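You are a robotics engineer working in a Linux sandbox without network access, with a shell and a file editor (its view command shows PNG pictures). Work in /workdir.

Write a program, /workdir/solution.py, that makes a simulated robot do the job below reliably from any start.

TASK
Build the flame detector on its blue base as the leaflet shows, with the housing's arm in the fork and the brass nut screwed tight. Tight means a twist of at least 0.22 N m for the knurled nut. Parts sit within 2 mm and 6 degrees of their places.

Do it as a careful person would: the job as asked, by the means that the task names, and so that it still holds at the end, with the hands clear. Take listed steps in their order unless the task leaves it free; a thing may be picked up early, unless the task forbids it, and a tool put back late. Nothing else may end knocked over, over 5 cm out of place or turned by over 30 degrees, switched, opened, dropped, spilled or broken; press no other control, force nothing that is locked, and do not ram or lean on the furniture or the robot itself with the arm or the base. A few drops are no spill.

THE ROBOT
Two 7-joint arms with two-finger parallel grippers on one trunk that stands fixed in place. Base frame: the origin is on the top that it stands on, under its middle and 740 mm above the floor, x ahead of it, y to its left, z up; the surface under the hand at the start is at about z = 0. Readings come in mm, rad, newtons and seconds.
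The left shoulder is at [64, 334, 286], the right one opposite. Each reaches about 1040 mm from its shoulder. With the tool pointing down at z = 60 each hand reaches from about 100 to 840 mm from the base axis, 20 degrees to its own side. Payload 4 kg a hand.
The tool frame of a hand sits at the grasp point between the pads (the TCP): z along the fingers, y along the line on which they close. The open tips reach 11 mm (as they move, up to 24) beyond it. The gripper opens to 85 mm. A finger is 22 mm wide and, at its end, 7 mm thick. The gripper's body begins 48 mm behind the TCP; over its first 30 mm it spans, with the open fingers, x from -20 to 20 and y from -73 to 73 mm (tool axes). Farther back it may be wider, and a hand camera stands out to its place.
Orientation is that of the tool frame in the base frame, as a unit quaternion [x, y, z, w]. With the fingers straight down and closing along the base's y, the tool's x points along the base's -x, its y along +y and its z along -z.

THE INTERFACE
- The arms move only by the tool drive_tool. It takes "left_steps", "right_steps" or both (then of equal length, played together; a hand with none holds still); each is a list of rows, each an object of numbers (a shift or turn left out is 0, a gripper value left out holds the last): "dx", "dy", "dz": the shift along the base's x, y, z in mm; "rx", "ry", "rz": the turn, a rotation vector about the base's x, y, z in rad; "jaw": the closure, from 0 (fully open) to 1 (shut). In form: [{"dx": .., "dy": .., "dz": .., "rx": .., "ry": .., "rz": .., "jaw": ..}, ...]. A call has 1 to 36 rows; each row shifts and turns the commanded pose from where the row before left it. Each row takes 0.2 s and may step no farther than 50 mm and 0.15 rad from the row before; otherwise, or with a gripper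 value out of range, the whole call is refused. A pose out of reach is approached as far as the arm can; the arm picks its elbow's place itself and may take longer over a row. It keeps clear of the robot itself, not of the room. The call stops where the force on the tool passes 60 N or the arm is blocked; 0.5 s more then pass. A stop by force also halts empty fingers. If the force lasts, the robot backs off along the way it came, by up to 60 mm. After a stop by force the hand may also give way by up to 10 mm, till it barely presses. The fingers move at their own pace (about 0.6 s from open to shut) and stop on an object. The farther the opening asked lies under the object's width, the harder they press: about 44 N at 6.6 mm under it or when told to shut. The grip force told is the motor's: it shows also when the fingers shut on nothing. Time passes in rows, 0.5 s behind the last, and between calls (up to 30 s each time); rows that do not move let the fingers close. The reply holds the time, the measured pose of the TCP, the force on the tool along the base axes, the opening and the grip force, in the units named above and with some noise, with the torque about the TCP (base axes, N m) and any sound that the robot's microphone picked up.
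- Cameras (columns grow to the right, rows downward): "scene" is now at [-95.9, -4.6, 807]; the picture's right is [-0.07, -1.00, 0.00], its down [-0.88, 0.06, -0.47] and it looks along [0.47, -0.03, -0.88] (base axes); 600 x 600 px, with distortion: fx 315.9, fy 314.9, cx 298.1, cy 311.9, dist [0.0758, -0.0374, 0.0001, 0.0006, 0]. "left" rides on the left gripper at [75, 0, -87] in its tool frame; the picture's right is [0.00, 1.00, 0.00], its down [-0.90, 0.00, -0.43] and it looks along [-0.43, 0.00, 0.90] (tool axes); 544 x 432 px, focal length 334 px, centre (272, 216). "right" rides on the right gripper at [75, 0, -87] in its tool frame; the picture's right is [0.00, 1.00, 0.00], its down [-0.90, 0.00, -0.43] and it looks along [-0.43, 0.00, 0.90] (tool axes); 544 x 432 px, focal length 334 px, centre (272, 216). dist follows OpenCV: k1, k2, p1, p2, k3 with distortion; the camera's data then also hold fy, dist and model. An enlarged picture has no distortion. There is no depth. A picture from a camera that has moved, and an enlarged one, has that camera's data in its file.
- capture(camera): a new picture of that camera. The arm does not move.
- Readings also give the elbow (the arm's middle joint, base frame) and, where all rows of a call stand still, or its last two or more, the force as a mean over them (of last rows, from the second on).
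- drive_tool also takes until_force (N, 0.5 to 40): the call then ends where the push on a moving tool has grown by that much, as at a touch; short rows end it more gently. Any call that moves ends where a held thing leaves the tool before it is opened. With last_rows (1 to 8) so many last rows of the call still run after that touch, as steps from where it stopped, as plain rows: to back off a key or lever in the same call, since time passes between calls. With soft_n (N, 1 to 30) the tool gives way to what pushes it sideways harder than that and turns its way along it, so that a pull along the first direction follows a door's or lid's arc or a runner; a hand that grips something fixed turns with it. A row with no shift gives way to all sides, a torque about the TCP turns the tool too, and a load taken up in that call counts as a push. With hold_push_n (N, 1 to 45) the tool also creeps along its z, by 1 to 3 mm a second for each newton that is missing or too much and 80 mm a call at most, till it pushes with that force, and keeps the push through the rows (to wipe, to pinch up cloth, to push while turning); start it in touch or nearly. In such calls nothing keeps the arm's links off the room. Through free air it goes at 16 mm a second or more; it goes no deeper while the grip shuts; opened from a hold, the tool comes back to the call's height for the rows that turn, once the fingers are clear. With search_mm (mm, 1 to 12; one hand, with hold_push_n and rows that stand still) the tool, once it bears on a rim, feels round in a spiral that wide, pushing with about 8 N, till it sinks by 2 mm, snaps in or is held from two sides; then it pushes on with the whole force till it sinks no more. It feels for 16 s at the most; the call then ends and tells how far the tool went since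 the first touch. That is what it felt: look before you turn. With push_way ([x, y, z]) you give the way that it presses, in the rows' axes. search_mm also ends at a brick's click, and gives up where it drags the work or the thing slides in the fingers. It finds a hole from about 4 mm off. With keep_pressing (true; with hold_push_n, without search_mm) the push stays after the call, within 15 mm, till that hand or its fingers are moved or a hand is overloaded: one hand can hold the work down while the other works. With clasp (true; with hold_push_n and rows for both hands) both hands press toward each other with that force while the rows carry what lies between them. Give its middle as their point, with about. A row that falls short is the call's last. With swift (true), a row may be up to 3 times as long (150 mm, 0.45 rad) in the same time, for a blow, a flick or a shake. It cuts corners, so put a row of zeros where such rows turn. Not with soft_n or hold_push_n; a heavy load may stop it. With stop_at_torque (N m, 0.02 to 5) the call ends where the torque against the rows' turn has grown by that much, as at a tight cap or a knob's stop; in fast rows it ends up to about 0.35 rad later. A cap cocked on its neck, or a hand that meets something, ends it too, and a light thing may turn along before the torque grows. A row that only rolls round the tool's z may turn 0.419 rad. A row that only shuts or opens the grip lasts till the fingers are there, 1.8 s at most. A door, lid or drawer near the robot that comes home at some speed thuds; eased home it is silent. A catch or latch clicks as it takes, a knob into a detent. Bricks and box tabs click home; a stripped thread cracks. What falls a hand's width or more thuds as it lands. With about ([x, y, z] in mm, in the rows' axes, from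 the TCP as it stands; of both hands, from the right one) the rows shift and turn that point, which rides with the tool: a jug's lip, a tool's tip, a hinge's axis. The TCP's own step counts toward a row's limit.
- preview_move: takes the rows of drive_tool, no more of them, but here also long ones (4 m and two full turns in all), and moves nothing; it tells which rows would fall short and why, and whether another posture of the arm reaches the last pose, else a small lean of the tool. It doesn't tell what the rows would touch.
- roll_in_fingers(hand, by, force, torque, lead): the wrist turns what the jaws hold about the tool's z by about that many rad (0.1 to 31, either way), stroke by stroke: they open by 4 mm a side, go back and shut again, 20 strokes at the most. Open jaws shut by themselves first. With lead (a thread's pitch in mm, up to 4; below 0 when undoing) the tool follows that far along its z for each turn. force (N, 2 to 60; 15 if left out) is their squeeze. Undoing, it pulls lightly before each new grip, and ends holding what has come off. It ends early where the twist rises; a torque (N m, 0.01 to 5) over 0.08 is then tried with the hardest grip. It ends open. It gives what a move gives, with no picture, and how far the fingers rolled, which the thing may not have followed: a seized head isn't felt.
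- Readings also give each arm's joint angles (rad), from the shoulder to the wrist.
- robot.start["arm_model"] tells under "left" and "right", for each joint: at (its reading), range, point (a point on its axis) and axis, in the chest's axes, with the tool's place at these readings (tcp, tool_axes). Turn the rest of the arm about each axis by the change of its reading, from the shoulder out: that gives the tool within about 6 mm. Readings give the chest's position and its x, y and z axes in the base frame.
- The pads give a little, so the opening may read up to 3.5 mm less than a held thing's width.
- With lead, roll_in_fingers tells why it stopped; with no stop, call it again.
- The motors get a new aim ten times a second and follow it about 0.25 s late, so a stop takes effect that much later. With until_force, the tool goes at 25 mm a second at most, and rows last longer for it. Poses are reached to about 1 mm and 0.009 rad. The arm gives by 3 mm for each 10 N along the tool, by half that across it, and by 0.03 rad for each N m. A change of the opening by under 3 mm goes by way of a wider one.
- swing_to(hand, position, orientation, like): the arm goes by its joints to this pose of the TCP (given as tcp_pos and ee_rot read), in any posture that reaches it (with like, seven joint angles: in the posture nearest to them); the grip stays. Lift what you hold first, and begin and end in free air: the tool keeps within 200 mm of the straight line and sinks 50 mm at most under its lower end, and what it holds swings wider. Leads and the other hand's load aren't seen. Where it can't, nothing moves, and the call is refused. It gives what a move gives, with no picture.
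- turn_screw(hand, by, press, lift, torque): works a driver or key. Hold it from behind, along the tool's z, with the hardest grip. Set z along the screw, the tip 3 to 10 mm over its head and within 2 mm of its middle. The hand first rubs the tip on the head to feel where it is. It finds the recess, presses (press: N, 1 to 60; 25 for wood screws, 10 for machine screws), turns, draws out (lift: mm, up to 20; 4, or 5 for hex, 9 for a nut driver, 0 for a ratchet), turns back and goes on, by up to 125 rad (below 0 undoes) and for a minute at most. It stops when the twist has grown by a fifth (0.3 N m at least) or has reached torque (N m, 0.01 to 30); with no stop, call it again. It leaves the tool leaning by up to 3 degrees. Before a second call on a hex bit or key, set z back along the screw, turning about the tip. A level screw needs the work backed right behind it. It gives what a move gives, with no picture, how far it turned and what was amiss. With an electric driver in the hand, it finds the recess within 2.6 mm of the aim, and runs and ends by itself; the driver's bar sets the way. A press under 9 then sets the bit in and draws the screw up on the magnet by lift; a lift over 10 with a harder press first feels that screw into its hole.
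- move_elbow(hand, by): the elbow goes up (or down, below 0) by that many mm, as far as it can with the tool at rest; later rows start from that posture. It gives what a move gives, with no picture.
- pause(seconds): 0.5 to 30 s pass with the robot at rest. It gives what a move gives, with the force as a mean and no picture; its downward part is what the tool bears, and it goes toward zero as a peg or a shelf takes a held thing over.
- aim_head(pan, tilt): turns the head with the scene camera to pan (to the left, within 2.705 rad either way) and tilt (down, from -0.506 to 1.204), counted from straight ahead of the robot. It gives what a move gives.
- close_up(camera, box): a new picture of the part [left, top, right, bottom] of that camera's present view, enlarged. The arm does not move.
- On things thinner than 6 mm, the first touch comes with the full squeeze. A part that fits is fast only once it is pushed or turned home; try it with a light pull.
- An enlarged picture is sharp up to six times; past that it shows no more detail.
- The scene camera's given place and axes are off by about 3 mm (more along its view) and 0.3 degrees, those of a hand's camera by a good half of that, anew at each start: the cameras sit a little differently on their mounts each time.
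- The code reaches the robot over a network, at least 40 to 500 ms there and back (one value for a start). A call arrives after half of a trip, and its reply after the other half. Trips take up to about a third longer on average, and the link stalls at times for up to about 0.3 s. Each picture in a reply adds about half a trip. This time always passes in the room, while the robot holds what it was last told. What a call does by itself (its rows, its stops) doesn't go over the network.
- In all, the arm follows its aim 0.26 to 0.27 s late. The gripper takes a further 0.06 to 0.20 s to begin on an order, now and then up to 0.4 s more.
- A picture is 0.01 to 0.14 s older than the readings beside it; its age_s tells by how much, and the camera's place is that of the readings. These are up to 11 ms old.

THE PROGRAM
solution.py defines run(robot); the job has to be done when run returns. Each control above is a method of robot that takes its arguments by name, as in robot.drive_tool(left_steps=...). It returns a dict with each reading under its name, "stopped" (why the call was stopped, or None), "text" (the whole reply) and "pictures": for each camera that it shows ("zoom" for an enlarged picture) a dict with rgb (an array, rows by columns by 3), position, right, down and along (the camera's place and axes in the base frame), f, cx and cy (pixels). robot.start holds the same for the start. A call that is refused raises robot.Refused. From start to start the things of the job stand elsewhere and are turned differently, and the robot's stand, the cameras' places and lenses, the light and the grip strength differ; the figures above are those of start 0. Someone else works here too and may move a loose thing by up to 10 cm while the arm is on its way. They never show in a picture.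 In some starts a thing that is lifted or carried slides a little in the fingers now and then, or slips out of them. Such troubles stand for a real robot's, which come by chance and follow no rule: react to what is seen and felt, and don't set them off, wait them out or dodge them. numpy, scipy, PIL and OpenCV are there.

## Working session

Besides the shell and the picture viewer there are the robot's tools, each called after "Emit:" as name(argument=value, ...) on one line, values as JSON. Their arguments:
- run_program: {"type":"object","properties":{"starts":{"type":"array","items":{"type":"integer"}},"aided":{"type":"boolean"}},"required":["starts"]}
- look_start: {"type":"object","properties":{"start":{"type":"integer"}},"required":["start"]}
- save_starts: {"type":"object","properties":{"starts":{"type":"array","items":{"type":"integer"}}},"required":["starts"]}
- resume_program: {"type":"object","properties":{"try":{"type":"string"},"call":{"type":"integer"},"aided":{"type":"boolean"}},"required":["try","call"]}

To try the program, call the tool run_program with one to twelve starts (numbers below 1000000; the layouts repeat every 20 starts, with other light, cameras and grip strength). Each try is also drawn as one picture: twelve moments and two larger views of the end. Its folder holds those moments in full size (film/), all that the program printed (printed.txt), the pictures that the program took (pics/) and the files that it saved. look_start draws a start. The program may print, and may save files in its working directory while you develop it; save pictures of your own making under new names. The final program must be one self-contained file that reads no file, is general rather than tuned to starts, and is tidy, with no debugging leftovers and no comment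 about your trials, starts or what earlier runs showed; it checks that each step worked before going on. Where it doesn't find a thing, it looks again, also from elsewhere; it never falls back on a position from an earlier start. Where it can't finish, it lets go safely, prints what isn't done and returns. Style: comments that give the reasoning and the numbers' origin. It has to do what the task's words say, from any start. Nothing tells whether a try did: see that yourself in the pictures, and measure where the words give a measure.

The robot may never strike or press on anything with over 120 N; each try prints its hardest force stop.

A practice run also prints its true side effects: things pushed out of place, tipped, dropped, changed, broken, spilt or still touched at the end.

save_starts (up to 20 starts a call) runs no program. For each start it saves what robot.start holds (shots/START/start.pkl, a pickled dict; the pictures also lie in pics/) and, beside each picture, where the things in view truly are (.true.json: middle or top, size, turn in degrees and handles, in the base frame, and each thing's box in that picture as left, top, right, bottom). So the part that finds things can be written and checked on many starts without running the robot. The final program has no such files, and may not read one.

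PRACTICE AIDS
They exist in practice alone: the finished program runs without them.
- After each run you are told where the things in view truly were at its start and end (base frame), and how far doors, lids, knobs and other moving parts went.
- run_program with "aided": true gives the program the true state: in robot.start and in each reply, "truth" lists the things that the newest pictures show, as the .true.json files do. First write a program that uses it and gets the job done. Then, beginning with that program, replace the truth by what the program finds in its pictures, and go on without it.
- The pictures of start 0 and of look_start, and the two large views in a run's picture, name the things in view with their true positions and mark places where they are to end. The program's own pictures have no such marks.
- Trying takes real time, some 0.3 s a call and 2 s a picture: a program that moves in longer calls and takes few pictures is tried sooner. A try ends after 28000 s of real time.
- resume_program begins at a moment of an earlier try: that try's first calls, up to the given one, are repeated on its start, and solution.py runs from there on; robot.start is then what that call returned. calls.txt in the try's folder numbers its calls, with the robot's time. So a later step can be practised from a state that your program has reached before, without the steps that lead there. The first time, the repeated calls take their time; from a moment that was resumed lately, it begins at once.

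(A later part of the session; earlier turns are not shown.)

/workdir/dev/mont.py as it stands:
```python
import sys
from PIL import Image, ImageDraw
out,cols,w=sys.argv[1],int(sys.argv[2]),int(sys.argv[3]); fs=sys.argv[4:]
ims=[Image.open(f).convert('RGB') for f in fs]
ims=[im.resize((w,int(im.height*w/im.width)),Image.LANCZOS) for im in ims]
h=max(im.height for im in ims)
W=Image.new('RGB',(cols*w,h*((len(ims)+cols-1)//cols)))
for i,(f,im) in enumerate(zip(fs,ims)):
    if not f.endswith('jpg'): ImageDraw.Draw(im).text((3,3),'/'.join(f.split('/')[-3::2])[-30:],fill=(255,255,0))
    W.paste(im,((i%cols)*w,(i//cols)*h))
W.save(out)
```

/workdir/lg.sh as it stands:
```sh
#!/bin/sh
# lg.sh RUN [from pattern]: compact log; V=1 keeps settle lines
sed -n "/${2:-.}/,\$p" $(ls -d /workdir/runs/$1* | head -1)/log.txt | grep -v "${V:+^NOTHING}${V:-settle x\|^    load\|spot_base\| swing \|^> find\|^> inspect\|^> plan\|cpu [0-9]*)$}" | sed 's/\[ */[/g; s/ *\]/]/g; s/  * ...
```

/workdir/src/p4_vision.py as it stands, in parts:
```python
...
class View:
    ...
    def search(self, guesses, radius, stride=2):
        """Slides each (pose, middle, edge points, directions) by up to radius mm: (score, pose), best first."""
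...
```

Emit:
run_program(starts=[40,42,43,45,46,49,50,51])

```text
start 40: the program ran to its end; ended at 497 s after 280 calls; force stops 0; side effects: none; picture: runs/019_start40/film.png
truly, at the start (base frame, mm): detector base middle [244.0, 19.0, 33.0], turned -64.0 degrees; flame jet middle [430.0, -246.0, 18.0], turned 5.0 degrees; collector housing middle [278.0, 205.0, 33.0], turned -90.0 degrees; insulator ring middle [271.0, -351.0, 4.0], turned -82.0 degrees; collector tube middle [372.0, -9.0, 18.0], turned -6.0 degrees; insulator ring middle [421.0, -157.0, 4.0], turned -43.0 degrees; castle chimney middle [495.0, 269.0, 15.0], turned -117.0 degrees; knurled nut middle [350.0, 165.0, 16.0], turned -90.0 degrees; flame detector leaflet middle [558.0, -65.0, 133.0], turned -90.0 degrees; green wipes box middle [580.0, 385.0, 40.0], turned -82.0 degrees; detector small parts board middle [295.0, -178.0, 11.0], turned -82.0 degrees; detector metal parts board middle [310.0, 200.0, 4.0], turned -90.0 degrees; centrifuge stop key middle [451.0, 804.0, 166.0], slid to -0.0 (shut 0.0, open 2.0); purple glove carton middle [580.0, -385.0, 35.0], turned -96.0 degrees; centrifuge start key middle [451.0, 844.0, 166.0], slid to -0.0 (shut 0.0, open 2.0)
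truly, at the end (base frame, mm): detector base middle [244.0, 19.0, 33.0], turned -64.0 degrees; collector housing middle [253.0, 1.0, 65.0], turned -63.0 degrees; collector tube middle [244.0, 20.0, 86.0], turned -5.0 degrees; castle chimney middle [244.0, 19.0, 104.0], turned -158.0 degrees; knurled nut middle [244.0, 20.0, 89.0], turned -127.0 degrees; centrifuge stop key middle [451.0, 804.0, 166.0], slid to -0.0 (shut 0.0, open 2.0); green wipes box middle [580.0, 385.0, 40.0], turned -82.0 degrees; centrifuge start key middle [451.0, 844.0, 166.0], slid to -0.0 (shut 0.0, open 2.0); purple glove carton middle [580.0, -385.0, 35.0], turned -96.0 degrees
truly, parts that move: centrifuge stop key slides from 0 (shut) to 2 (open) mm: -0 at the start, -0 to -0 on the way, -0 at the end; centrifuge start key slides from 0 (shut) to 2 (open) mm: -0 at the start, -0 to -0 on the way, -0 at the end
The detector is built and its nut is tight.

start 42: the program ran to its end; ended at 587 s after 357 calls; force stops 0; side effects: none; picture: runs/019_start42/film.png
truly, at the start (base frame, mm): detector base middle [268.0, 24.0, 33.0], turned 90.0 degrees; collector housing middle [228.0, 254.0, 33.0], turned -90.0 degrees; insulator ring middle [387.0, 79.0, 4.0], turned 174.0 degrees; collector tube middle [203.0, -289.0, 18.0], turned 42.0 degrees; insulator ring middle [349.0, -88.0, 10.0], turned -178.0 degrees; castle chimney middle [290.0, 164.0, 19.0], turned -116.0 degrees; knurled nut middle [143.0, 98.0, 8.0], turned -54.0 degrees; flame detector leaflet middle [522.0, 101.0, 133.0], turned -90.0 degrees; detector metal parts board middle [260.0, 250.0, 4.0], turned -90.0 degrees; detector small parts board middle [260.0, -150.0, 11.0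], turned -90.0 degrees; green wipes box middle [530.0, 435.0, 40.0], turned -82.0 degrees; purple glove carton middle [530.0, -335.0, 35.0], turned -96.0 degrees
truly, at the end (base frame, mm): detector base middle [268.0, 24.0, 33.0], turned 90.0 degrees; collector housing middle [267.0, 45.0, 65.0], turned 91.0 degrees; insulator ring middle [268.0, 24.0, 76.0], turned 166.0 degrees; collector tube middle [268.0, 24.0, 86.0], turned 38.0 degrees; insulator ring middle [268.0, 24.0, 86.0], turned 178.0 degrees; castle chimney middle [268.0, 24.0, 104.0], turned -93.0 degrees; knurled nut middle [268.0, 24.0, 89.0], turned -78.0 degrees; green wipes box middle [530.0, 435.0, 40.0], turned -82.0 degrees; purple glove carton middle [530.0, -335.0, 35.0], turned -96.0 degrees; detector metal parts board middle [260.0, 250.0, 4.0], turned -90.0 degrees; centrifuge stop key middle [402.0, 854.0, 166.0], slid to -0.0 (shut 0.0, open 2.0)
truly, parts that move: centrifuge stop key slides from 0 (shut) to 2 (open) mm: -0 at the start, -0 to -0 on the way, -0 at the end
The detector is built and its nut is tight.

start 43: the program ran to its end; ended at 1786 s after 880 calls; force stops 0; side effects: none; picture: runs/019_start43/film.png
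truly, at the start (base frame, mm): detector base middle [337.0, -68.0, 33.0], turned -100.0 degrees; flame jet middle [409.0, -286.0, 18.0], turned 30.0 degrees; collector housing middle [411.0, 266.0, 25.0], turned 7.0 degrees; insulator ring middle [233.0, -190.0, 12.0], turned -70.0 degrees; collector tube middle [359.0, -243.0, 26.0], turned -13.0 degrees; insulator ring middle [333.0, -339.0, 4.0], turned -153.0 degrees; castle chimney middle [433.0, 138.0, 15.0], turned -72.0 degrees; knurled nut middle [393.0, 69.0, 12.0], turned 150.0 degrees; flame detector leaflet middle [577.0, -33.0, 133.0], turned -93.0 degrees; purple glove carton middle [580.0, -435.0, 35.0], turned -96.0 degrees; detector metal parts board middle [310.0, 150.0, 4.0], turned -90.0 degrees; detector small parts board middle [310.0, -250.0, 11.0], turned -90.0 degrees; green wipes box middle [580.0, 335.0, 40.0], turned -82.0 degrees
truly, at the end (base frame, mm): detector base middle [337.0, -68.0, 33.0], turned -100.0 degrees; flame jet middle [337.0, -68.0, 53.0], turned 19.0 degrees; collector housing middle [333.0, -89.0, 65.0], turned -101.0 degrees; insulator ring middle [233.0, -190.0, 12.0], turned -70.0 degrees; collector tube middle [359.0, -243.0, 26.0], turned -13.0 degrees; insulator ring middle [336.0, -69.0, 81.0], turned -174.0 degrees; castle chimney middle [433.0, 138.0, 15.0], turned -72.0 degrees; knurled nut middle [393.0, 69.0, 12.0], turned 150.0 degrees; centrifuge stop key middle [452.0, 754.0, 166.0], slid to -0.0 (shut 0.0, open 2.0); centrifuge start key middle [452.0, 794.0, 166.0], slid to -0.0 (shut 0.0, open 2.0); detector small parts board middle [310.0, -250.0, 11.0], turned -90.0 degrees; purple glove carton middle [580.0, -435.0, 35.0], turned -96.0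 degrees; green wipes box middle [580.0, 335.0, 40.0], turned -82.0 degrees
truly, parts that move: centrifuge stop key slides from 0 (shut) to 2 (open) mm: -0 at the start, -0 to -0 on the way, -0 at the end; centrifuge start key slides from 0 (shut) to 2 (open) mm: -0 at the start, -0 to -0 on the way, -0 at the end
Not done: insulator ring, collector tube, insulator ring, castle chimney, knurled nut. The last trouble: the right arm was stopped in row 1 (right hand): the held thing left the tool; the commanded pose is now the measured one.

start 45: the program ran to its end; ended at 485 s after 271 calls; force stops 0; side effects: none; picture: runs/019_start45/film.png
truly, at the start (base frame, mm): detector base middle [364.0, 2.0, 33.0], turned -104.0 degrees; flame jet middle [277.0, -271.0, 26.0], turned 37.0 degrees; collector housing middle [278.0, 205.0, 33.0], turned -90.0 degrees; insulator ring middle [335.0, -211.0, 12.0], turned 98.0 degrees; collector tube middle [410.0, -202.0, 18.0], turned -99.0 degrees; insulator ring middle [238.0, 82.0, 4.0], turned -138.0 degrees; castle chimney middle [449.0, 255.0, 15.0], turned -179.0 degrees; knurled nut middle [162.0, 46.0, 8.0], turned 144.0 degrees; flame detector leaflet middle [574.0, -12.0, 133.0], turned -87.0 degrees; detector metal parts board middle [310.0, 200.0, 4.0], turned -90.0 degrees; detector small parts board middle [297.0, -218.0, 11.0], turned -83.0 degrees; green wipes box middle [580.0, 385.0, 40.0], turned -82.0 degrees; purple glove carton middle [580.0, -385.0, 35.0], turned -96.0 degrees
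truly, at the end (base frame, mm): detector base middle [364.0, 2.0, 33.0], turned -104.0 degrees; collector housing middle [360.0, -18.0, 65.0], turned -104.0 degrees; collector tube middle [364.0, 2.0, 86.0], turned -93.0 degrees; castle chimney middle [364.0, 2.0, 104.0], turned 164.0 degrees; knurled nut middle [365.0, 2.0, 89.0], turned 104.0 degrees; centrifuge stop key middle [451.0, 804.0, 166.0], slid to -0.0 (shut 0.0, open 2.0); green wipes box middle [580.0, 385.0, 40.0], turned -82.0 degrees; centrifuge start key middle [451.0, 844.0, 166.0], slid to -0.0 (shut 0.0, open 2.0); purple glove carton middle [580.0, -385.0, 35.0], turned -96.0 degrees; detector small parts board middle [297.0, -218.0, 11.0], turned -83.0 degrees
truly, parts that move: centrifuge stop key slides from 0 (shut) to 2 (open) mm: -0 at the start, -0 to -0 on the way, -0 at the end; centrifuge start key slides from 0 (shut) to 2 (open) mm: -0 at the start, -0 to -0 on the way, -0 at the end
The detector is built and its nut is tight.

start 46: the program ran to its end; ended at 556 s after 291 calls; force stops 0; side effects: none; picture: runs/019_start46/film.png
truly, at the start (base frame, mm): detector base middle [277.0, -23.0, 33.0], turned -112.0 degrees; collector housing middle [228.0, 155.0, 33.0], turned -90.0 degrees; insulator ring middle [113.0, -54.0, 4.0], turned 145.0 degrees; collector tube middle [278.0, -193.0, 26.0], turned -180.0 degrees; insulator ring middle [351.0, -140.0, 4.0], turned 2.0 degrees; castle chimney middle [353.0, 133.0, 20.0], turned -45.0 degrees; knurled nut middle [425.0, 204.0, 8.0], turned -129.0 degrees; flame detector leaflet middle [522.0, -125.0, 133.0], turned -87.0 degrees; green wipes box middle [530.0, 335.0, 40.0], turned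 -82.0 degrees; purple glove carton middle [530.0, -435.0, 35.0], turned -96.0 degrees; detector small parts board middle [260.0, -250.0, 11.0], turned -90.0 degrees; detector metal parts board middle [260.0, 150.0, 4.0], turned -90.0 degrees
truly, at the end (base frame, mm): detector base middle [277.0, -23.0, 33.0], turned -112.0 degrees; collector housing middle [269.0, -43.0, 65.0], turned -112.0 degrees; collector tube middle [278.0, -24.0, 86.0], turned -179.0 degrees; castle chimney middle [278.0, -24.0, 104.0], turned -25.0 degrees; knurled nut middle [277.0, -24.0, 89.0], turned 171.0 degrees; centrifuge stop key middle [401.0, 754.0, 166.0], slid to -0.0 (shut 0.0, open 2.0); centrifuge start key middle [401.0, 794.0, 166.0], slid to -0.0 (shut 0.0, open 2.0); purple glove carton middle [530.0, -435.0, 35.0], turned -96.0 degrees; green wipes box middle [530.0, 335.0, 40.0], turned -82.0 degrees; detector small parts board middle [260.0, -250.0, 11.0], turned -90.0 degrees; centrifuge lid middle [548.0, 850.0, 328.0], turned to -0.0 degrees (shut 0.0, open 98.0)
truly, parts that move: centrifuge lid turns from 0 (shut) to 98 (open) degrees: -0 at the start, -0 to -0 on the way, -0 at the end; centrifuge stop key slides from 0 (shut) to 2 (open) mm: -0 at the start, -0 to -0 on the way, -0 at the end; centrifuge start key slides from 0 (shut) to 2 (open) mm: -0 at the start, -0 to -0 on the way, -0 at the end
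The detector is built and its nut is tight.

start 49: the program ran to its end; ended at 488 s after 298 calls; force stops 0; side effects: none; picture: runs/019_start49/film.png
truly, at the start (base frame, mm): detector base middle [217.0, -75.0, 33.0], turned 80.0 degrees; flame jet middle [425.0, -384.0, 18.0], turned 116.0 degrees; collector housing middle [469.0, 285.0, 25.0], turned 104.0 degrees; insulator ring middle [302.0, -184.0, 12.0], turned 158.0 degrees; collector tube middle [459.0, -296.0, 18.0], turned -118.0 degrees; insulator ring middle [470.0, -132.0, 4.0], turned -77.0 degrees; castle chimney middle [436.0, 146.0, 23.0], turned 159.0 degrees; knurled nut middle [469.0, -61.0, 8.0], turned -88.0 degrees; flame detector leaflet middle [619.0, -83.0, 133.0], turned -86.0 degrees; detector small parts board middle [360.0, -250.0, 11.0], turned -90.0 degrees; detector metal parts board middle [360.0, 150.0, 4.0], turned -90.0 degrees; green wipes box middle [630.0, 335.0, 40.0], turned -82.0 degrees; purple glove carton middle [630.0, -435.0, 35.0], turned -96.0 degrees
truly, at the end (base frame, mm): detector base middle [217.0, -75.0, 33.0], turned 78.0 degrees; collector housing middle [221.0, -54.0, 65.0], turned 78.0 degrees; collector tube middle [217.0, -75.0, 86.0], turned 165.0 degrees; insulator ring middle [216.0, -74.0, 76.0], turned -88.0 degrees; castle chimney middle [217.0, -75.0, 104.0], turned 166.0 degrees; knurled nut middle [217.0, -74.0, 89.0], turned -131.0 degrees; centrifuge stop key middle [501.0, 754.0, 166.0], slid to -0.0 (shut 0.0, open 2.0); detector small parts board middle [360.0, -250.0, 11.0], turned -90.0 degrees
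truly, parts that move: centrifuge stop key slides from 0 (shut) to 2 (open) mm: -0 at the start, -0 to -0 on the way, -0 at the end; centrifuge start key slides from 0 (shut) to 2 (open) mm: -0 at the start, -0 to -0 on the way, -0 at the end
The detector is built and its nut is tight.

start 50: the program ran to its end; ended at 618 s after 366 calls; force stops 0; side effects: none; picture: runs/019_start50/film.png
truly, at the start (base frame, mm): detector base middle [204.0, 34.0, 33.0], turned -17.0 degrees; collector housing middle [397.0, 294.0, 25.0], turned -158.0 degrees; insulator ring middle [206.0, -90.0, 12.0], turned 22.0 degrees; collector tube middle [315.0, -152.0, 26.0], turned -109.0 degrees; insulator ring middle [310.0, -81.0, 10.0], turned 55.0 degrees; castle chimney middle [157.0, 180.0, 15.0], turned -175.0 degrees; knurled nut middle [240.0, 157.0, 12.0], turned -78.0 degrees; flame detector leaflet middle [494.0, -29.0, 133.0], turned -84.0 degrees; green wipes box middle [530.0, 435.0, 40.0], turned -82.0 degrees; detector small parts board middle [232.0, -145.0, 11.0], turned -78.0 degrees; detector metal parts board middle [260.0, 250.0, 4.0], turned -90.0 degrees; purple glove carton middle [530.0, -335.0, 35.0], turned -96.0 degrees
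truly, at the end (base frame, mm): detector base middle [204.0, 34.0, 33.0], turned -17.0 degrees; collector housing middle [224.0, 28.0, 65.0], turned -15.0 degrees; collector tube middle [205.0, 33.0, 86.0], turned -114.0 degrees; castle chimney middle [204.0, 33.0, 104.0], turned 163.0 degrees; knurled nut middle [205.0, 34.0, 89.0], turned -92.0 degrees; green wipes box middle [530.0, 435.0, 40.0], turned -82.0 degrees; purple glove carton middle [530.0, -335.0, 35.0], turned -96.0 degrees; detector metal parts board middle [260.0, 250.0, 4.0], turned -90.0 degrees; centrifuge stop key middle [401.0, 854.0, 166.0], slid to -0.0 (shut 0.0, open 2.0)
truly, parts that move: centrifuge stop key slides from 0 (shut) to 2 (open) mm: -0 at the start, -0 to -0 on the way, -0 at the end
The detector is built and its nut is tight.

start 51: the program ran to its end; ended at 1693 s after 957 calls; force stops 0; side effects: none; picture: runs/019_start51/film.png
truly, at the start (base frame, mm): detector base middle [232.0, -14.0, 33.0], turned 162.0 degrees; flame jet middle [179.0, -362.0, 18.0], turned -69.0 degrees; collector housing middle [178.0, 205.0, 33.0], turned -90.0 degrees; insulator ring middle [95.0, 84.0, 4.0], turned -152.0 degrees; collector tube middle [256.0, -205.0, 26.0], turned 158.0 degrees; insulator ring middle [324.0, -141.0, 4.0], turned 178.0 degrees; castle chimney middle [285.0, 253.0, 23.0], turned 100.0 degrees; knurled nut middle [286.0, 114.0, 12.0], turned 79.0 degrees; flame detector leaflet middle [465.0, 13.0, 133.0], turned -92.0 degrees; green wipes box middle [480.0, 385.0, 40.0], turned -82.0 degrees; purple glove carton middle [480.0, -385.0, 35.0], turned -96.0 degrees; detector metal parts board middle [210.0, 200.0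, 4.0], turned -90.0 degrees; detector small parts board middle [195.0, -201.0, 11.0], turned -98.0 degrees
truly, at the end (base frame, mm): detector base middle [232.0, -14.0, 33.0], turned 162.0 degrees; flame jet middle [232.0, -14.0, 53.0], turned -60.0 degrees; collector housing middle [213.0, -8.0, 65.0], turned 160.0 degrees; insulator ring middle [95.0, 84.0, 4.0], turned -152.0 degrees; collector tube middle [256.0, -205.0, 26.0], turned 158.0 degrees; insulator ring middle [305.0, -119.0, 4.0], turned 127.0 degrees; castle chimney middle [285.0, 253.0, 23.0], turned 100.0 degrees; knurled nut middle [286.0, 114.0, 12.0], turned 79.0 degrees; green wipes box middle [480.0, 385.0, 40.0], turned -82.0 degrees; centrifuge stop key middle [352.0, 804.0, 166.0], slid to -0.0 (shut 0.0, open 2.0); purple glove carton middle [480.0, -385.0, 35.0], turned -96.0 degrees; centrifuge start key middle [352.0, 844.0, 166.0], slid to -0.0 (shut 0.0, open 2.0)
truly, parts that move: centrifuge stop key slides from 0 (shut) to 2 (open) mm: -0 at the start, -0 to -0 on the way, -0 at the end; centrifuge start key slides from 0 (shut) to 2 (open) mm: -0 at the start, -0 to -0 on the way, -0 at the end
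Not done: insulator ring, collector tube, insulator ring, castle chimney, knurled nut. The last trouble: the insulator ring is no longer where it was seen.
```

```bash
cd /workdir; ./ev.sh 019 | cut -c1-1500
```

```text
== /workdir/runs/019_start40
survey | jet: r0/0 stop@#54 | housing: r0/0 | ring: l0/0 | tube: l0/0 | ring: r0/0 | chimney: l0/0 | nut: l0/0 screw r16.9 r2.07 r0.03 calls 280 cpu 53.471208222
== /workdir/runs/019_start42
survey | jet: l0/0 !!check_load flame jet is not in fingers; survey | jet: l0/0 | housing: r0/0 set_down stop@#112 | housing: r0/0 | ring: r0/0 v35:chec0.02/0.1 !!check insulator ring is no longer where it was seen; survey | ring: l0/0 | tube: l0/0 | ring: l20/24 | chimney: l0/22 | nut: r0/0 !!check_load knurled nut is not in fingers; stop@#299 survey | nut: r0/0 screw r14.6 r4.27 r0.03 calls 357 cpu 112.623031854
== /workdir/runs/019_start43
survey | jet: r0/0 stop@#56 | housing: l0/0 | ring: r0/0 stop@#117 !!travel right  10 (right hand): held thing left tool; survey | ring: find_strayed v29:insp0.37/1.7 r0/46 v31:chec0.06/0.8 !!check insulator ring is no longer where it was seen; survey | ring: find_strayed v32:insp0.38/1.5 r0/47 v34:chec0.06/2.4 !!check insulator ring is no longer where it was seen; survey | ring: find_strayed v35:insp0.38/1.4 r0/47 v37:chec0.05/3.0 !!check insulator ring is no longer where it was seen; survey | ring: find_strayed v38:insp0.36/2.5 r0/47 v40:chec0.05/1.6 !!check insulator ring is no longer where it was seen; survey | ring: find_strayed v41:insp0.40/1.8 r0/46 v43:chec0.04/1.5 !!check insulator ring is no longer where it was seen; survey | ring: find_strayed v44:insp0.40/1.7 l10/40 v46:chec0.09/4.0 !!check insulator ring is no longer where it was seen; survey | ring: find_strayed v47:insp0.37/0.9 l10/37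 v49:chec0.05/3.0 !!check insulator ring is no longer where it was seen; survey | ring: find_strayed v50:insp0.38/1.4 l10/45 v52:chec0.15/3.8 !!check insulator ring is no longer where it was seen; survey | ring: find_strayed v53:insp0.41/2.1 r0/47 v55:chec0.03/2.8 !!check insulator ring is no longer where it was seen; survey | ring: find_strayed v56:insp0.41/2.1 r0/46 v58:chec0.03/0.5 !!check insulator ring is no longer where it was seen; survey | ring: find_strayed v59:insp0.39/1.1 r57/15 v61:chec0.25/1.1 !!check insulator ring is no longer where it was seen; survey | ring: find_s
== /workdir/runs/019_start45
survey | jet: l0/0 | housing: r0/0 | ring: r0/0 | tube: r0/0 | ring: r0/0 | chimney: l0/0 | nut: l0/0 v64:aim_0.51/1.9 stop@#235 v66:held0.77/3.8 screw r16.5 r2.47 r0.03 calls 271 cpu 54.528731264
== /workdir/runs/019_start46
survey | jet: l0/0 | housing: r0/0 | ring: r0/0 | tube: !!find collector tube is not where it was seen; survey | tube: l0/0 | ring: l0/0 | chimney: l0/32 | nut: l0/0 screw r17.1 r1.64 r0.03 calls 291 cpu 70.981296036
== /workdir/runs/019_start49
survey | jet: r0/0 | jet: find_strayed | housing: l0/0 stop@#96 | ring: r0/0 | tube: r0/0 v36:chec0.07/0.5 !!check collector tube is no longer where it was seen; survey | tube: l45/56 | ring: l0/0 v52:insp0.77/4.3 press v54:aim_0.50/0.2 | chimney: l0/0 | nut: l0/0 v71:aim_0.47/0.5 screw r14.8 r4.25 r0.03 calls 298 cpu 65.078954661
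== /workdir/runs/019_start50
survey | jet: l0/0 | jet: find_strayed l0/0 | jet: find_strayed | housing: l0/0 | ring: l10/27 stop@#126 !!travel left  8 (left hand): held thing left tool; survey | ring: find_strayed v36:insp0.44/1.5 l0/0 | tube: l0/0 | ring: l0/0 !!check_load insulator ring is not in fingers; survey | ring: l0/0 v59:chec0.05/0.2 !!check insulator ring is no longer where it was seen; survey | ring: l0/0 | chimney: r0/0 | nut: r0/12 v87:aim_0.55/1.0 stop@#348 screw r14.3 r4.69 r0.03 calls 366 cpu 128.929097503
== /workdir/runs/019_start51
survey | jet: l20/13 | housing: r0/0 | ring: r0/0 stop@#113 !!travel right  8 (right hand): held thing left tool; survey | ring: find_strayed v29:insp0.45/1.2 r0/46 v31:chec0.04/3.5 !!check insulator ring is no longer where it was seen; survey | ring: find_strayed v32:insp0.47/1.2 r0/46 v34:chec0.07/3.2 !!check insulator ring is no longer where it was seen; survey | ring: find_strayed v35:insp0.45/0.6 r10/37 v37:chec0.03/0.4 !!check insulator ring is no longer where it was seen; survey | ring: find_strayed v38:insp0.47/1.3 r10/39 v40:chec0.04/3.6 !!check insulator ring is no longer where it was seen; survey | ring: find_strayed v41:insp0.44/1.9 l0/47 v43:chec0.18/8.7 !!check insulator ring is no longer where it was seen; survey | ring: find_strayed v44:insp0.48/0.5 l0/48 v46:chec0.07/2.0 !!check insulator ring is no longer where it was seen; survey | ring: find_strayed v47:insp0.44/2.0 l0/46 v49:chec0.05/1.8 !!check insulator ring is no longer where it was seen; survey | ring: find_strayed v50:insp0.47/0.6 l0/48 v52:chec0.50/1.0 v53:chec0.34/8.2 !!check insulator ring is no longer where it was seen; survey | ring: find_strayed v54:insp0.47/1.3 r10/38 v56:chec0.04/0.4 !!check insulator ring is no longer where it was seen; survey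 | ring: find_strayed v57:insp0.48/0.6 l10/41 v59:chec0.05/1.9 !!check insulator ring is no longer where it was seen; survey | ring: find_strayed v60:insp0.47/2.6 r45/42 v62:chec0.09/0.4 !!check insulator ring is no longer where it was seen; survey | ri
```

```bash
cd /workdir && for s in 43 51 50; do W=170 ./lg.sh 019_start$s "> build insulator" | grep -v "^ [a-z ]* 0\.[0-9][0-9] [0-9]* \[" | head -22 | cut -c1-150; echo; done; cd runs && python3 ../dev/mont.py /workdir/m.png 4 330 019_start43/v028.jpg 019_start43/v029.jpg 019_start43/v030.jpg 019_start43/v031.jpg 019_start51/v028.jpg 019_start51/v029.jpg 019_start51/v030.jpg 019_start51/v031.jpg
```

```text
> build insulator ring
 recognise v25 insulator ring sh 0.91 sc 144 [333.3 -339.4 0.7] t0.1 h0 tilt 0
 grip ('right', '[0.1 -4 27.4] t0.0 h-89', 'world', '[333.1 -343.4 27.6] t0.0 h-89') cpu 5.0
> pick right insulator ring 
 v26 check ring sh 0.94 sc 155 [333.4 -339.3 0.5] t0.1 h0 moved [0.3 0.1 0.3]
 #110 t197 r n3 uf5 -> [334.5 -344.1 27.] t0.4 h-89 err [1.1 -0.8 -0.6] F [-0.1 0.9 -0.2] op 31.6 gf 0 
 v27 check ring sh 0.87 sc 139 [333.4 -339.4 0.4] t0.2 h0 moved [0.1 -0.1 0.2]
 #113 t200 r n1 -> [333.4 -343.1 28.1] t0.3 h-89 err [0 0.2 0.5] F [-0.3 0.8 -0.4] op 22.8 gf 21 
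 v28 held sh 0.82 [333.4 -339.3 30.9] t0.3 h-0 moved [0.3 0.3 -0.]
> insert right insulator ring
 #117 t206 r n12 -> [335.7 -179.4 131.4] t0.3 h-77 err [-1.6 -108.5 -24.7] F [0.3 -0.4 0.8] op 13.5 gf 0 stopped in row 10 (right hand): the held thin
!! TROUBLE in travel the right arm was stopped in row 10 (right hand): the held thing left the tool; the commanded pose is now the measured one
> recover
> survey
> build insulator ring
 v29 inspect ring sh 0.37 sc 1 [339.7 -68.7 74.1] t5.1 h-100 moved [-0 -0.5 1.7]
 recognise v30 insulator ring sh 0.52 sc 46 [340.1 -68.8 102.7] t46.5 h-179 tilt 46
 grip ('right', '[0 0 27.4] t0.0 h179', 'world', '[360 -68.9 121.5] t46.5 h-0') cpu 5.7
> pick right insulator ring 
 v31 check ring sh 0.06 sc -45 [339.9 -68.7 101.8] t45.0 h-179 moved [-0.2 0 -0.8]
!! TROUBLE in check the insulator ring is no longer where it was seen
> recover

> build insulator ring
 recognise v25 insulator ring sh 0.90 sc 143 [323.6 -140.4 0.3] t0.3 h-45 tilt 0
 grip ('right', '[0 0 27.4] t0.0 h-164', 'world', '[323.6 -140.4 27.5] t0.0 h150') cpu 5.6
> pick right insulator ring 
 v26 check ring sh 0.92 sc 141 [323.5 -140.5 0.4] t0.1 h-45 moved [-0.1 -0.1 0.2]
 #105 t174 r n3 uf5 -> [323.8 -140.9 26.5] t0.3 h150 err [0.4 -0.4 -1.1] F [0 0.7 1.2] op 32.2 gf 0 
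 v27 check ring sh 0.84 sc 129 [323 -140.5 0.4] t0.2 h-45 moved [-0.4 0 0.2]
 #109 t177 r n1 -> [323.1 -140 27.5] t0.3 h150 err [-0.3 0.5 -0.1] F [-0.5 -0.3 0.2] op 22.7 gf 39 
 v28 held sh 0.77 [323.4 -140.7 30.3] t0.2 h-46 moved [1.1 -0.6 0.]
> insert right insulator ring
 #113 t182 r n8 -> [241.2 -26.8 152.4] t0.6 h149 err [10.4 -14 -3.1] F [-0.7 0.2 0.1] op 15.8 gf 2 stopped in row 8 (right hand): the held thing left 
!! TROUBLE in travel the right arm was stopped in row 8 (right hand): the held thing left the tool; the commanded pose is now the measured one
> recover
> survey
> build insulator ring
 v29 inspect ring sh 0.45 sc 7 [235.3 -15.2 72.6] t7.3 h162 moved [1.2 -0.8 0.2]
 recognise v30 insulator ring sh 0.51 sc 46 [234.9 -14.1 102.7] t46.7 h180 tilt 47
 grip ('right', '[0 0 27.4] t0.0 h-105', 'world', '[254.8 -14.1 121.5] t46.7 h80') cpu 5.5
> pick right insulator ring 
 v31 check ring sh 0.04 sc -45 [238.3 -13.9 103.1] t29.5 h-180 moved [3.5 0.2 0.4]
!! TROUBLE in check the insulator ring is no longer where it was seen
> recover

> build insulator ring
 recognise v32 insulator ring sh 0.90 sc 146 [308 -82.9 7.] t37.4 h152 tilt 37
 grip ('left', '[2.5 2.8 27.1] t10.0 h49', 'world', '[321.4 -81.1 30.7] t27.8 h-152') cpu 4.0
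> pick left insulator ring 
 v33 check ring sh 0.90 sc 144 [308.1 -83.4 6.8] t37.1 h152 moved [0.1 -0.6 -0.2]
 #120 t174 l n4 uf5 -> [321.9 -81.3 30.1] t27.7 h-152 err [0.5 0.3 -0.5] F [0.6 -0.2 -0.1] op 32.2 gf 0 
 v34 check ring sh 0.82 sc 130 [308.1 -83.4 6.9] t37.1 h152 moved [0 -0 0.2]
 #122 t176 l n1 -> [321.7 -81.7 30.] t27.7 h-152 err [0.3 -0.1 -0.6] F [0.4 -0.2 0.2] op 22.3 gf 29 
 v35 held sh 0.76 [308.6 -85.3 37.] t35.3 h152 moved [0.9 -1.4 -0.3]
> insert left insulator ring
 #126 t180 l n8 -> [242.7 -3.2 145.3] t4.0 h-170 err [40.9 -38 -8.8] F [0.6 -0.2 -1.1] op 11.5 gf 0 stopped in row 8 (left hand): the held thing left 
!! TROUBLE in travel the left arm was stopped in row 8 (left hand): the held thing left the tool; the commanded pose is now the measured one
> recover
> survey
> build insulator ring
 v36 inspect ring sh 0.44 sc 7 [208.2 33.5 73.6] t0.2 h-17 moved [1.5 -0.4 1.2]
 recognise v37 insulator ring sh 0.84 sc 138 [259.9 9.2 14.4] t0.2 h1 tilt 0
 grip ('left', '[0 0 27.4] t0.0 h-33', 'world', '[259.8 9.2 41.5] t0.0 h-32') cpu 13.1
> pick left insulator ring 
 v38 check ring sh 0.90 sc 149 [259.9 9.2 14.6] t0.1 h1 moved [0.2 -0.1 0.5]
 #157 t242 l n3 uf5 -> [260.4 8.9 42.4] t0.2 h-32 err [0.5 -0.3 0.7] F [-0.2 -0.2 0.2] op 32.1 gf 0 
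 v39 check ring sh 0.85 sc 139 [260 9.1 14.6] t0.1 h1 moved [0.1 -0.1 0.3]
```

View /workdir/m.png

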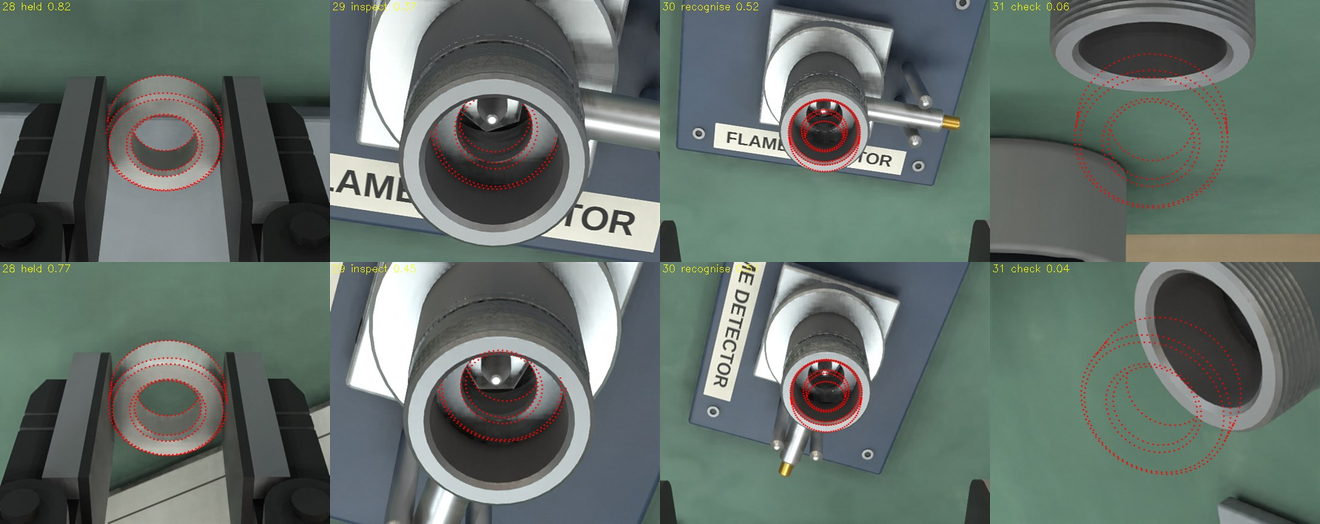

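```bash
cd /workdir && grep -H " held sh" runs/01[789]*/log.txt | python3 -c "
import sys,re
n=0
for l in sys.stdin:
    mv=[float(x) for x in re.search(r'moved \[([^\]]*)',l).group(1).split()]; n+=1
    if max(map(abs,mv))>1.6: print(l.split('/')[1],re.sub(' +',' ',l.split(':',1)[1].strip()))
print(n)"; ./ev.sh 019_start43 | tail -c 900; W=170 ./lg.sh 019_start43 | tail -22 | grep -v "^ [a-z ]* 0\.[0-9][0-9] [0-9]* \["
```

```text
017_start1 v65 held sh 0.75 [325.4 364.6 29.9] t0.7 h49 moved [0.1 1.9 0.2]
018_start7 v9 held sh 0.65 [266.1 71.9 73.7] t3.1 h77 moved [-3.1 0.5 -5.6]
019_start42 v28 held sh 0.62 [269.2 22.9 105.5] t2.7 h90 moved [ 1.6 -1.9 -2.6]
019_start43 v21 held sh 0.74 [333.9 -66.2 109.2] t0.2 h-100 moved [-1.8 0.7 -0. ]
019_start43 v112 held sh 0.72 [339.4 -67.2 125.7] t0.4 h-9 moved [ 1. 0.2 -1.9]
019_start45 v66 held sh 0.77 [367.1 1. 159.1] t28.3 h-12 moved [ 3.8 -1.6 1.8]
019_start50 v28 held sh 0.62 [202.7 29. 107. ] t0.1 h-17 moved [-0.6 -2.8 -0.3]
019_start51 v21 held sh 0.65 [228.9 -13.4 104.7] t0.3 h164 moved [-1.7 0.5 -0. ]
233
 was seen; survey | ring: find_strayed v89:insp0.40/1.9 l10/45 v91:chec0.07/2.0 !!check insulator ring is no longer where it was seen; survey | ring: find_strayed v92:insp0.39/0.9 r0/47 v94:chec0.05/2.8 !!check insulator ring is no longer where it was seen; survey | ring: find_strayed v95:insp0.37/0.8 l45/42 v97:chec0.10/0.4 !!check insulator ring is no longer where it was seen; survey | ring: find_strayed v98:insp0.40/2.2 r10/38 v100:chec0.03/0.6 !!check insulator ring is no longer where it was seen; survey | ring: find_strayed v101:insp0.36/0.6 r0/48 v103:chec0.08/2.1 !!check insulator ring is no longer where it was seen; survey | ring: find_strayed v104:insp0.37/1.9 r0/47 v106:chec0.03/3.0 !!check insulator ring is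 no longer where it was seen; survey | ring: find_strayed v107:insp0.39/1.4 r0/0 stop@#877 !!insert right  1 (right hand): held thing left tool; calls 880 cpu 793.252106935
> build insulator ring
 v107 inspect ring sh 0.39 sc 4 [339.4 -68.7 73.8] t7.0 h-99 moved [0.3 -0.3 1.4]
 recognise v108 insulator ring sh 0.90 sc 143 [335.3 -295.4 8.1] t0.2 h-2 tilt 0
 grip ('right', '[0 0 27.4] t0.0 h14', 'world', '[335.3 -295.4 35.5] t0.0 h12') cpu 0.3
> pick right insulator ring 
 v109 check ring sh 0.97 sc 156 [335.4 -295.3 8.2] t0.2 h-2 moved [0.2 0.1 0.1]
 #867 t1770 r n3 uf5 -> [336.3 -296 35.3] t0.3 h12 err [0.8 -0.7 -0.2] F [0.9 0 -0.2] op 32.4 gf 0 
 v110 check ring sh 0.88 sc 140 [335.6 -295.3 8.4] t0.1 h-2 moved [0.1 -0 0.2]
 #870 t1773 r n1 -> [335.6 -295.9 35.6] t0.3 h12 err [0.1 -0.6 0.1] F [1.1 0.1 0.5] op 22.8 gf 26 
 v111 held sh 0.83 [335.5 -297.3 40.] t1.7 h-2 moved [-0.2 -0.6 0.6]
> insert right insulator ring
 v112 held sh 0.72 [339.4 -67.2 125.7] t0.4 h-9 moved [1 0.2 -1.9]
 v113 aim_at housing sh 0.71 [336.8 -68.7 40.1] t0.0 h-100 moved [-0.1 -0.4 0.1]
 #877 t1780 r n1 -> [338.3 -65.8 143.2] t1.5 h5 err [2.5 2 12.6] F [-0.1 0.6 0.7] op 11.7 gf 0 stopped in row 1 (right hand): the held thing left the tool; the commanded 
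!! TROUBLE in insert the right arm was stopped in row 1 (right hand): the held thing left the tool; the commanded pose is now the measured one
> leave
calls 880 cpu 793.252106935
```

```bash
cd /workdir && W=150 ./lg.sh 019_start50 "> build flame" | head -36 | grep -v "check jet\|^> pick\|^> insert"; W=150 ./lg.sh 019_start49 "> build flame" | sed -n 12,24p;  W=150 ./lg.sh 019_start42 "> build housing" | head -14; W=150 ./lg.sh 019_start46 "> build collector" | head -8
```

```text
> build flame jet
> calibrate left
 v4 calibrate base sh 0.73 sc 604 [204.3 33.1 0.] t0.0 h-17 moved [0.9 1.3 0.]
 fix [-2 -0.1 2.1] [-1.4 -0.5 0.1] [204.3 33.1 0.] t0.0 h-17
 recognise v5 flame jet sh 0.64 sc 31 [242.1 -301.8 -3.9] t1.0 h-31 tilt 1
 grip ('left', '[0 0 39.7] t0.0 h-41', 'world', '[242.7 -303.1 39.7] t0.0 h-68') cpu 0.2
 #35 t70 l n7 uf5 -> [243.1 -303.7 40.4] t0.3 h-68 err [0.3 -0.7 0.7] F [0.3 0.3 0.6] op 21.0 gf 0 
 #39 t73 l n1 -> [242.3 -302.4 39.3] t0.3 h-68 err [-0.5 0.6 -0.4] F [-0.3 -0.1 0.] op 12.4 gf 26 
 v8 held sh 0.69 [242.5 -303.8 31.4] t0.3 h-33 moved [-0.4 -0.1 0.6]
 v9 held sh 0.70 [204 34.5 102.] t0.4 h-24 moved [-0.3 -0 -0.4]
 v10 aim_at base sh 0.75 [204.4 33 -0.2] t0.0 h-17 moved [0.1 -0.1 -0.2]
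 #48 t82 l n6 uf6 -> [203.9 32.8 89.8] t0.5 h-45 err [-0.7 -0.9 -0.6] F [-1 -0.5 -1.1] op 12.4 gf 26 
 #50 t86 l n12 uf8 -> [204.9 33.8 74.4] t0.4 h-45 err [0.3 0.1 2.] F [-0.8 1.1 4.2] op 12.4 gf 25 
 #51 t88 l n1 -> [204.9 34 74.4] t0.4 h-45 err [0.3 0.3 2.] F [0.7 0.1 -0.4] op 22.2 gf 0 
 v11 inspect jet sh 0.73 sc 28 [205 32.7 36.9] t0.3 h-16 moved [0.8 -0.9 2.2]
> build flame jet
 v12 inspect jet sh 0.76 sc 33 [204.7 32.9 36.9] t1.2 h-15 moved [0.4 -0.6 2.1]
 recognise v13 flame jet sh 0.74 sc 38 [205.2 32.8 37.1] t0.4 h-19 tilt 0
 recognise v14 flame jet sh 0.65 sc 30 [204.1 33.9 35.4] t2.1 h-18 tilt 2
 recognise v15 flame jet sh 0.72 sc 35 [205.4 32.6 37.6] t0.2 h-19 tilt 0
 grip ('left', '[0 0 39.7] t0.0 h-30', 'world', '[205.2 32.5 76.8] t0.4 h-49') cpu 0.1
 #63 t102 l n7 uf5 -> [205.4 32.4 76.4] t1.2 h-46 err [-0.2 -0 -0.7] F [0.4 0 -0.3] op 21.3 gf 0 
 #66 t105 l n1 -> [205.6 32.5 76.5] t1.7 h-46 err [-0 0.1 -0.6] F [0.3 0.1 -0.6] op 11.9 gf 25 
 v18 held sh 0.68 [205.3 31.3 67.] t1.1 h-16 moved [-0.4 -0.7 0.1]
 v19 held sh 0.66 [204 33.6 103.1] t1.5 h-17 moved [0.2 -0 -0.5]
 v20 aim_at base sh 0.76 [204.4 33 -0.2] t0.0 h-17 moved [-0 0 0.]
 #75 t112 l n6 uf6 -> [206.2 33.3 92.] t1.5 h-47 err [0.9 -0.2 0.1] F [0.8 0.2 -0.1] op 11.9 gf 26 
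 #77 t116 l n13 uf8 -> [205.4 33.2 76.5] t1.5 h-47 err [0.1 -0.2 2.6] F [-0.8 0.5 6.2] op 11.9 gf 26 
 v8 held sh 0.68 [423.8 -383.7 31.7] t0.3 h-55 moved [-0.7 1.1 -0.1]
> insert right flame jet
 v9 held sh 0.68 [215.2 -76.5 103.8] t0.3 h-35 moved [0.3 0.2 -0.3]
 v10 aim_at base sh 0.75 [216.1 -75.2 -0.3] t0.0 h81 moved [-0.1 0.1 -0.3]
 #49 t75 r n6 uf6 -> [216.3 -74 89.9] t0.2 h-70 err [0 1.3 0.1] F [0.7 0.1 0.1] op 11.9 gf 29 
 #54 t81 r n11 uf8 -> [216 -75.3 74.5] t0.5 h-70 err [-0.3 0 0.7] F [0.2 0.2 2.6] op 11.9 gf 29 
 #55 t82 r n1 -> [216.1 -75.5 73.2] t0.5 h-70 err [-0.2 -0.2 -0.6] F [0.3 0.5 0.4] op 22.0 gf 0 
 v11 inspect jet sh 0.78 sc 39 [215.6 -76.2 36.8] t0.4 h82 moved [0.1 -0.9 2.1]
> build flame jet
 v12 inspect jet sh 0.84 sc 43 [216.3 -75.9 36.6] t0.1 h81 moved [0.8 -0.8 2.]
 (false test)
 v13 inspect housing sh 0.08 sc -56 [215 -74.3 42.9] t1.6 h82 moved [-1.1 0.9 3.2]
> build housing
> build housing
> calibrate right
 v19 calibrate base sh 0.79 sc 733 [267.8 23.8 -0.] t0.0 h90 moved [0.4 0.3 -0.]
 fix [0.5 -0.6 -1.4] [-1.3 0.6 0.2] [267.8 23.8 -0.] t0.0 h90
 recognise v20 housing sh 0.72 sc 181 [227.9 275 8.1] t0.1 h-90 tilt 0
 grip ('right', '[0 0 54.8] t0.0 h-139', 'world', '[227.8 275 62.8] t0.0 h131') cpu 0.2
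> pick right housing 
 v21 check housing sh 0.63 sc 149 [227.8 275 8.] t0.1 h-90 moved [-0.1 0 0.]
 #105 t148 r n7 uf5 -> [227.5 275.1 63.] t0.1 h131 err [-0.2 0.1 0.2] F [0.9 0.7 -0.5] op 42.2 gf 0 
 v22 check housing sh 0.60 sc 128 [227.6 274.9 8.3] t0.1 h-93 moved [-0.1 -0.1 0.3]
 #107 t151 r n1 -> [227.5 275.5 63.8] t0.2 h132 err [-0.2 0.5 1.] F [0.1 0.2 0.3] op 31.9 gf 22 
 v23 held sh 0.61 [227.6 275 37.] t0.5 h-7 moved [0.1 -0.7 -1.3]
> insert right housing
> set_down right
> build collector tube
 recognise v33 collector tube sh 0.58 sc 32 [121.6 -57.9 31.6] t15.8 h-29 tilt 164
 recognise v34 insulator ring sh 0.80 sc 105 [113.1 -54.7 0.3] t0.2 h-24 tilt 0
!! TROUBLE in find the collector tube is not where it was seen
> recover
> survey
 base 0.61 619 [277.1 -22 0.] t0.0 h-112
 knurled nut 0.87 195 [423.7 205.4 2.2] t0.6 h-159
```

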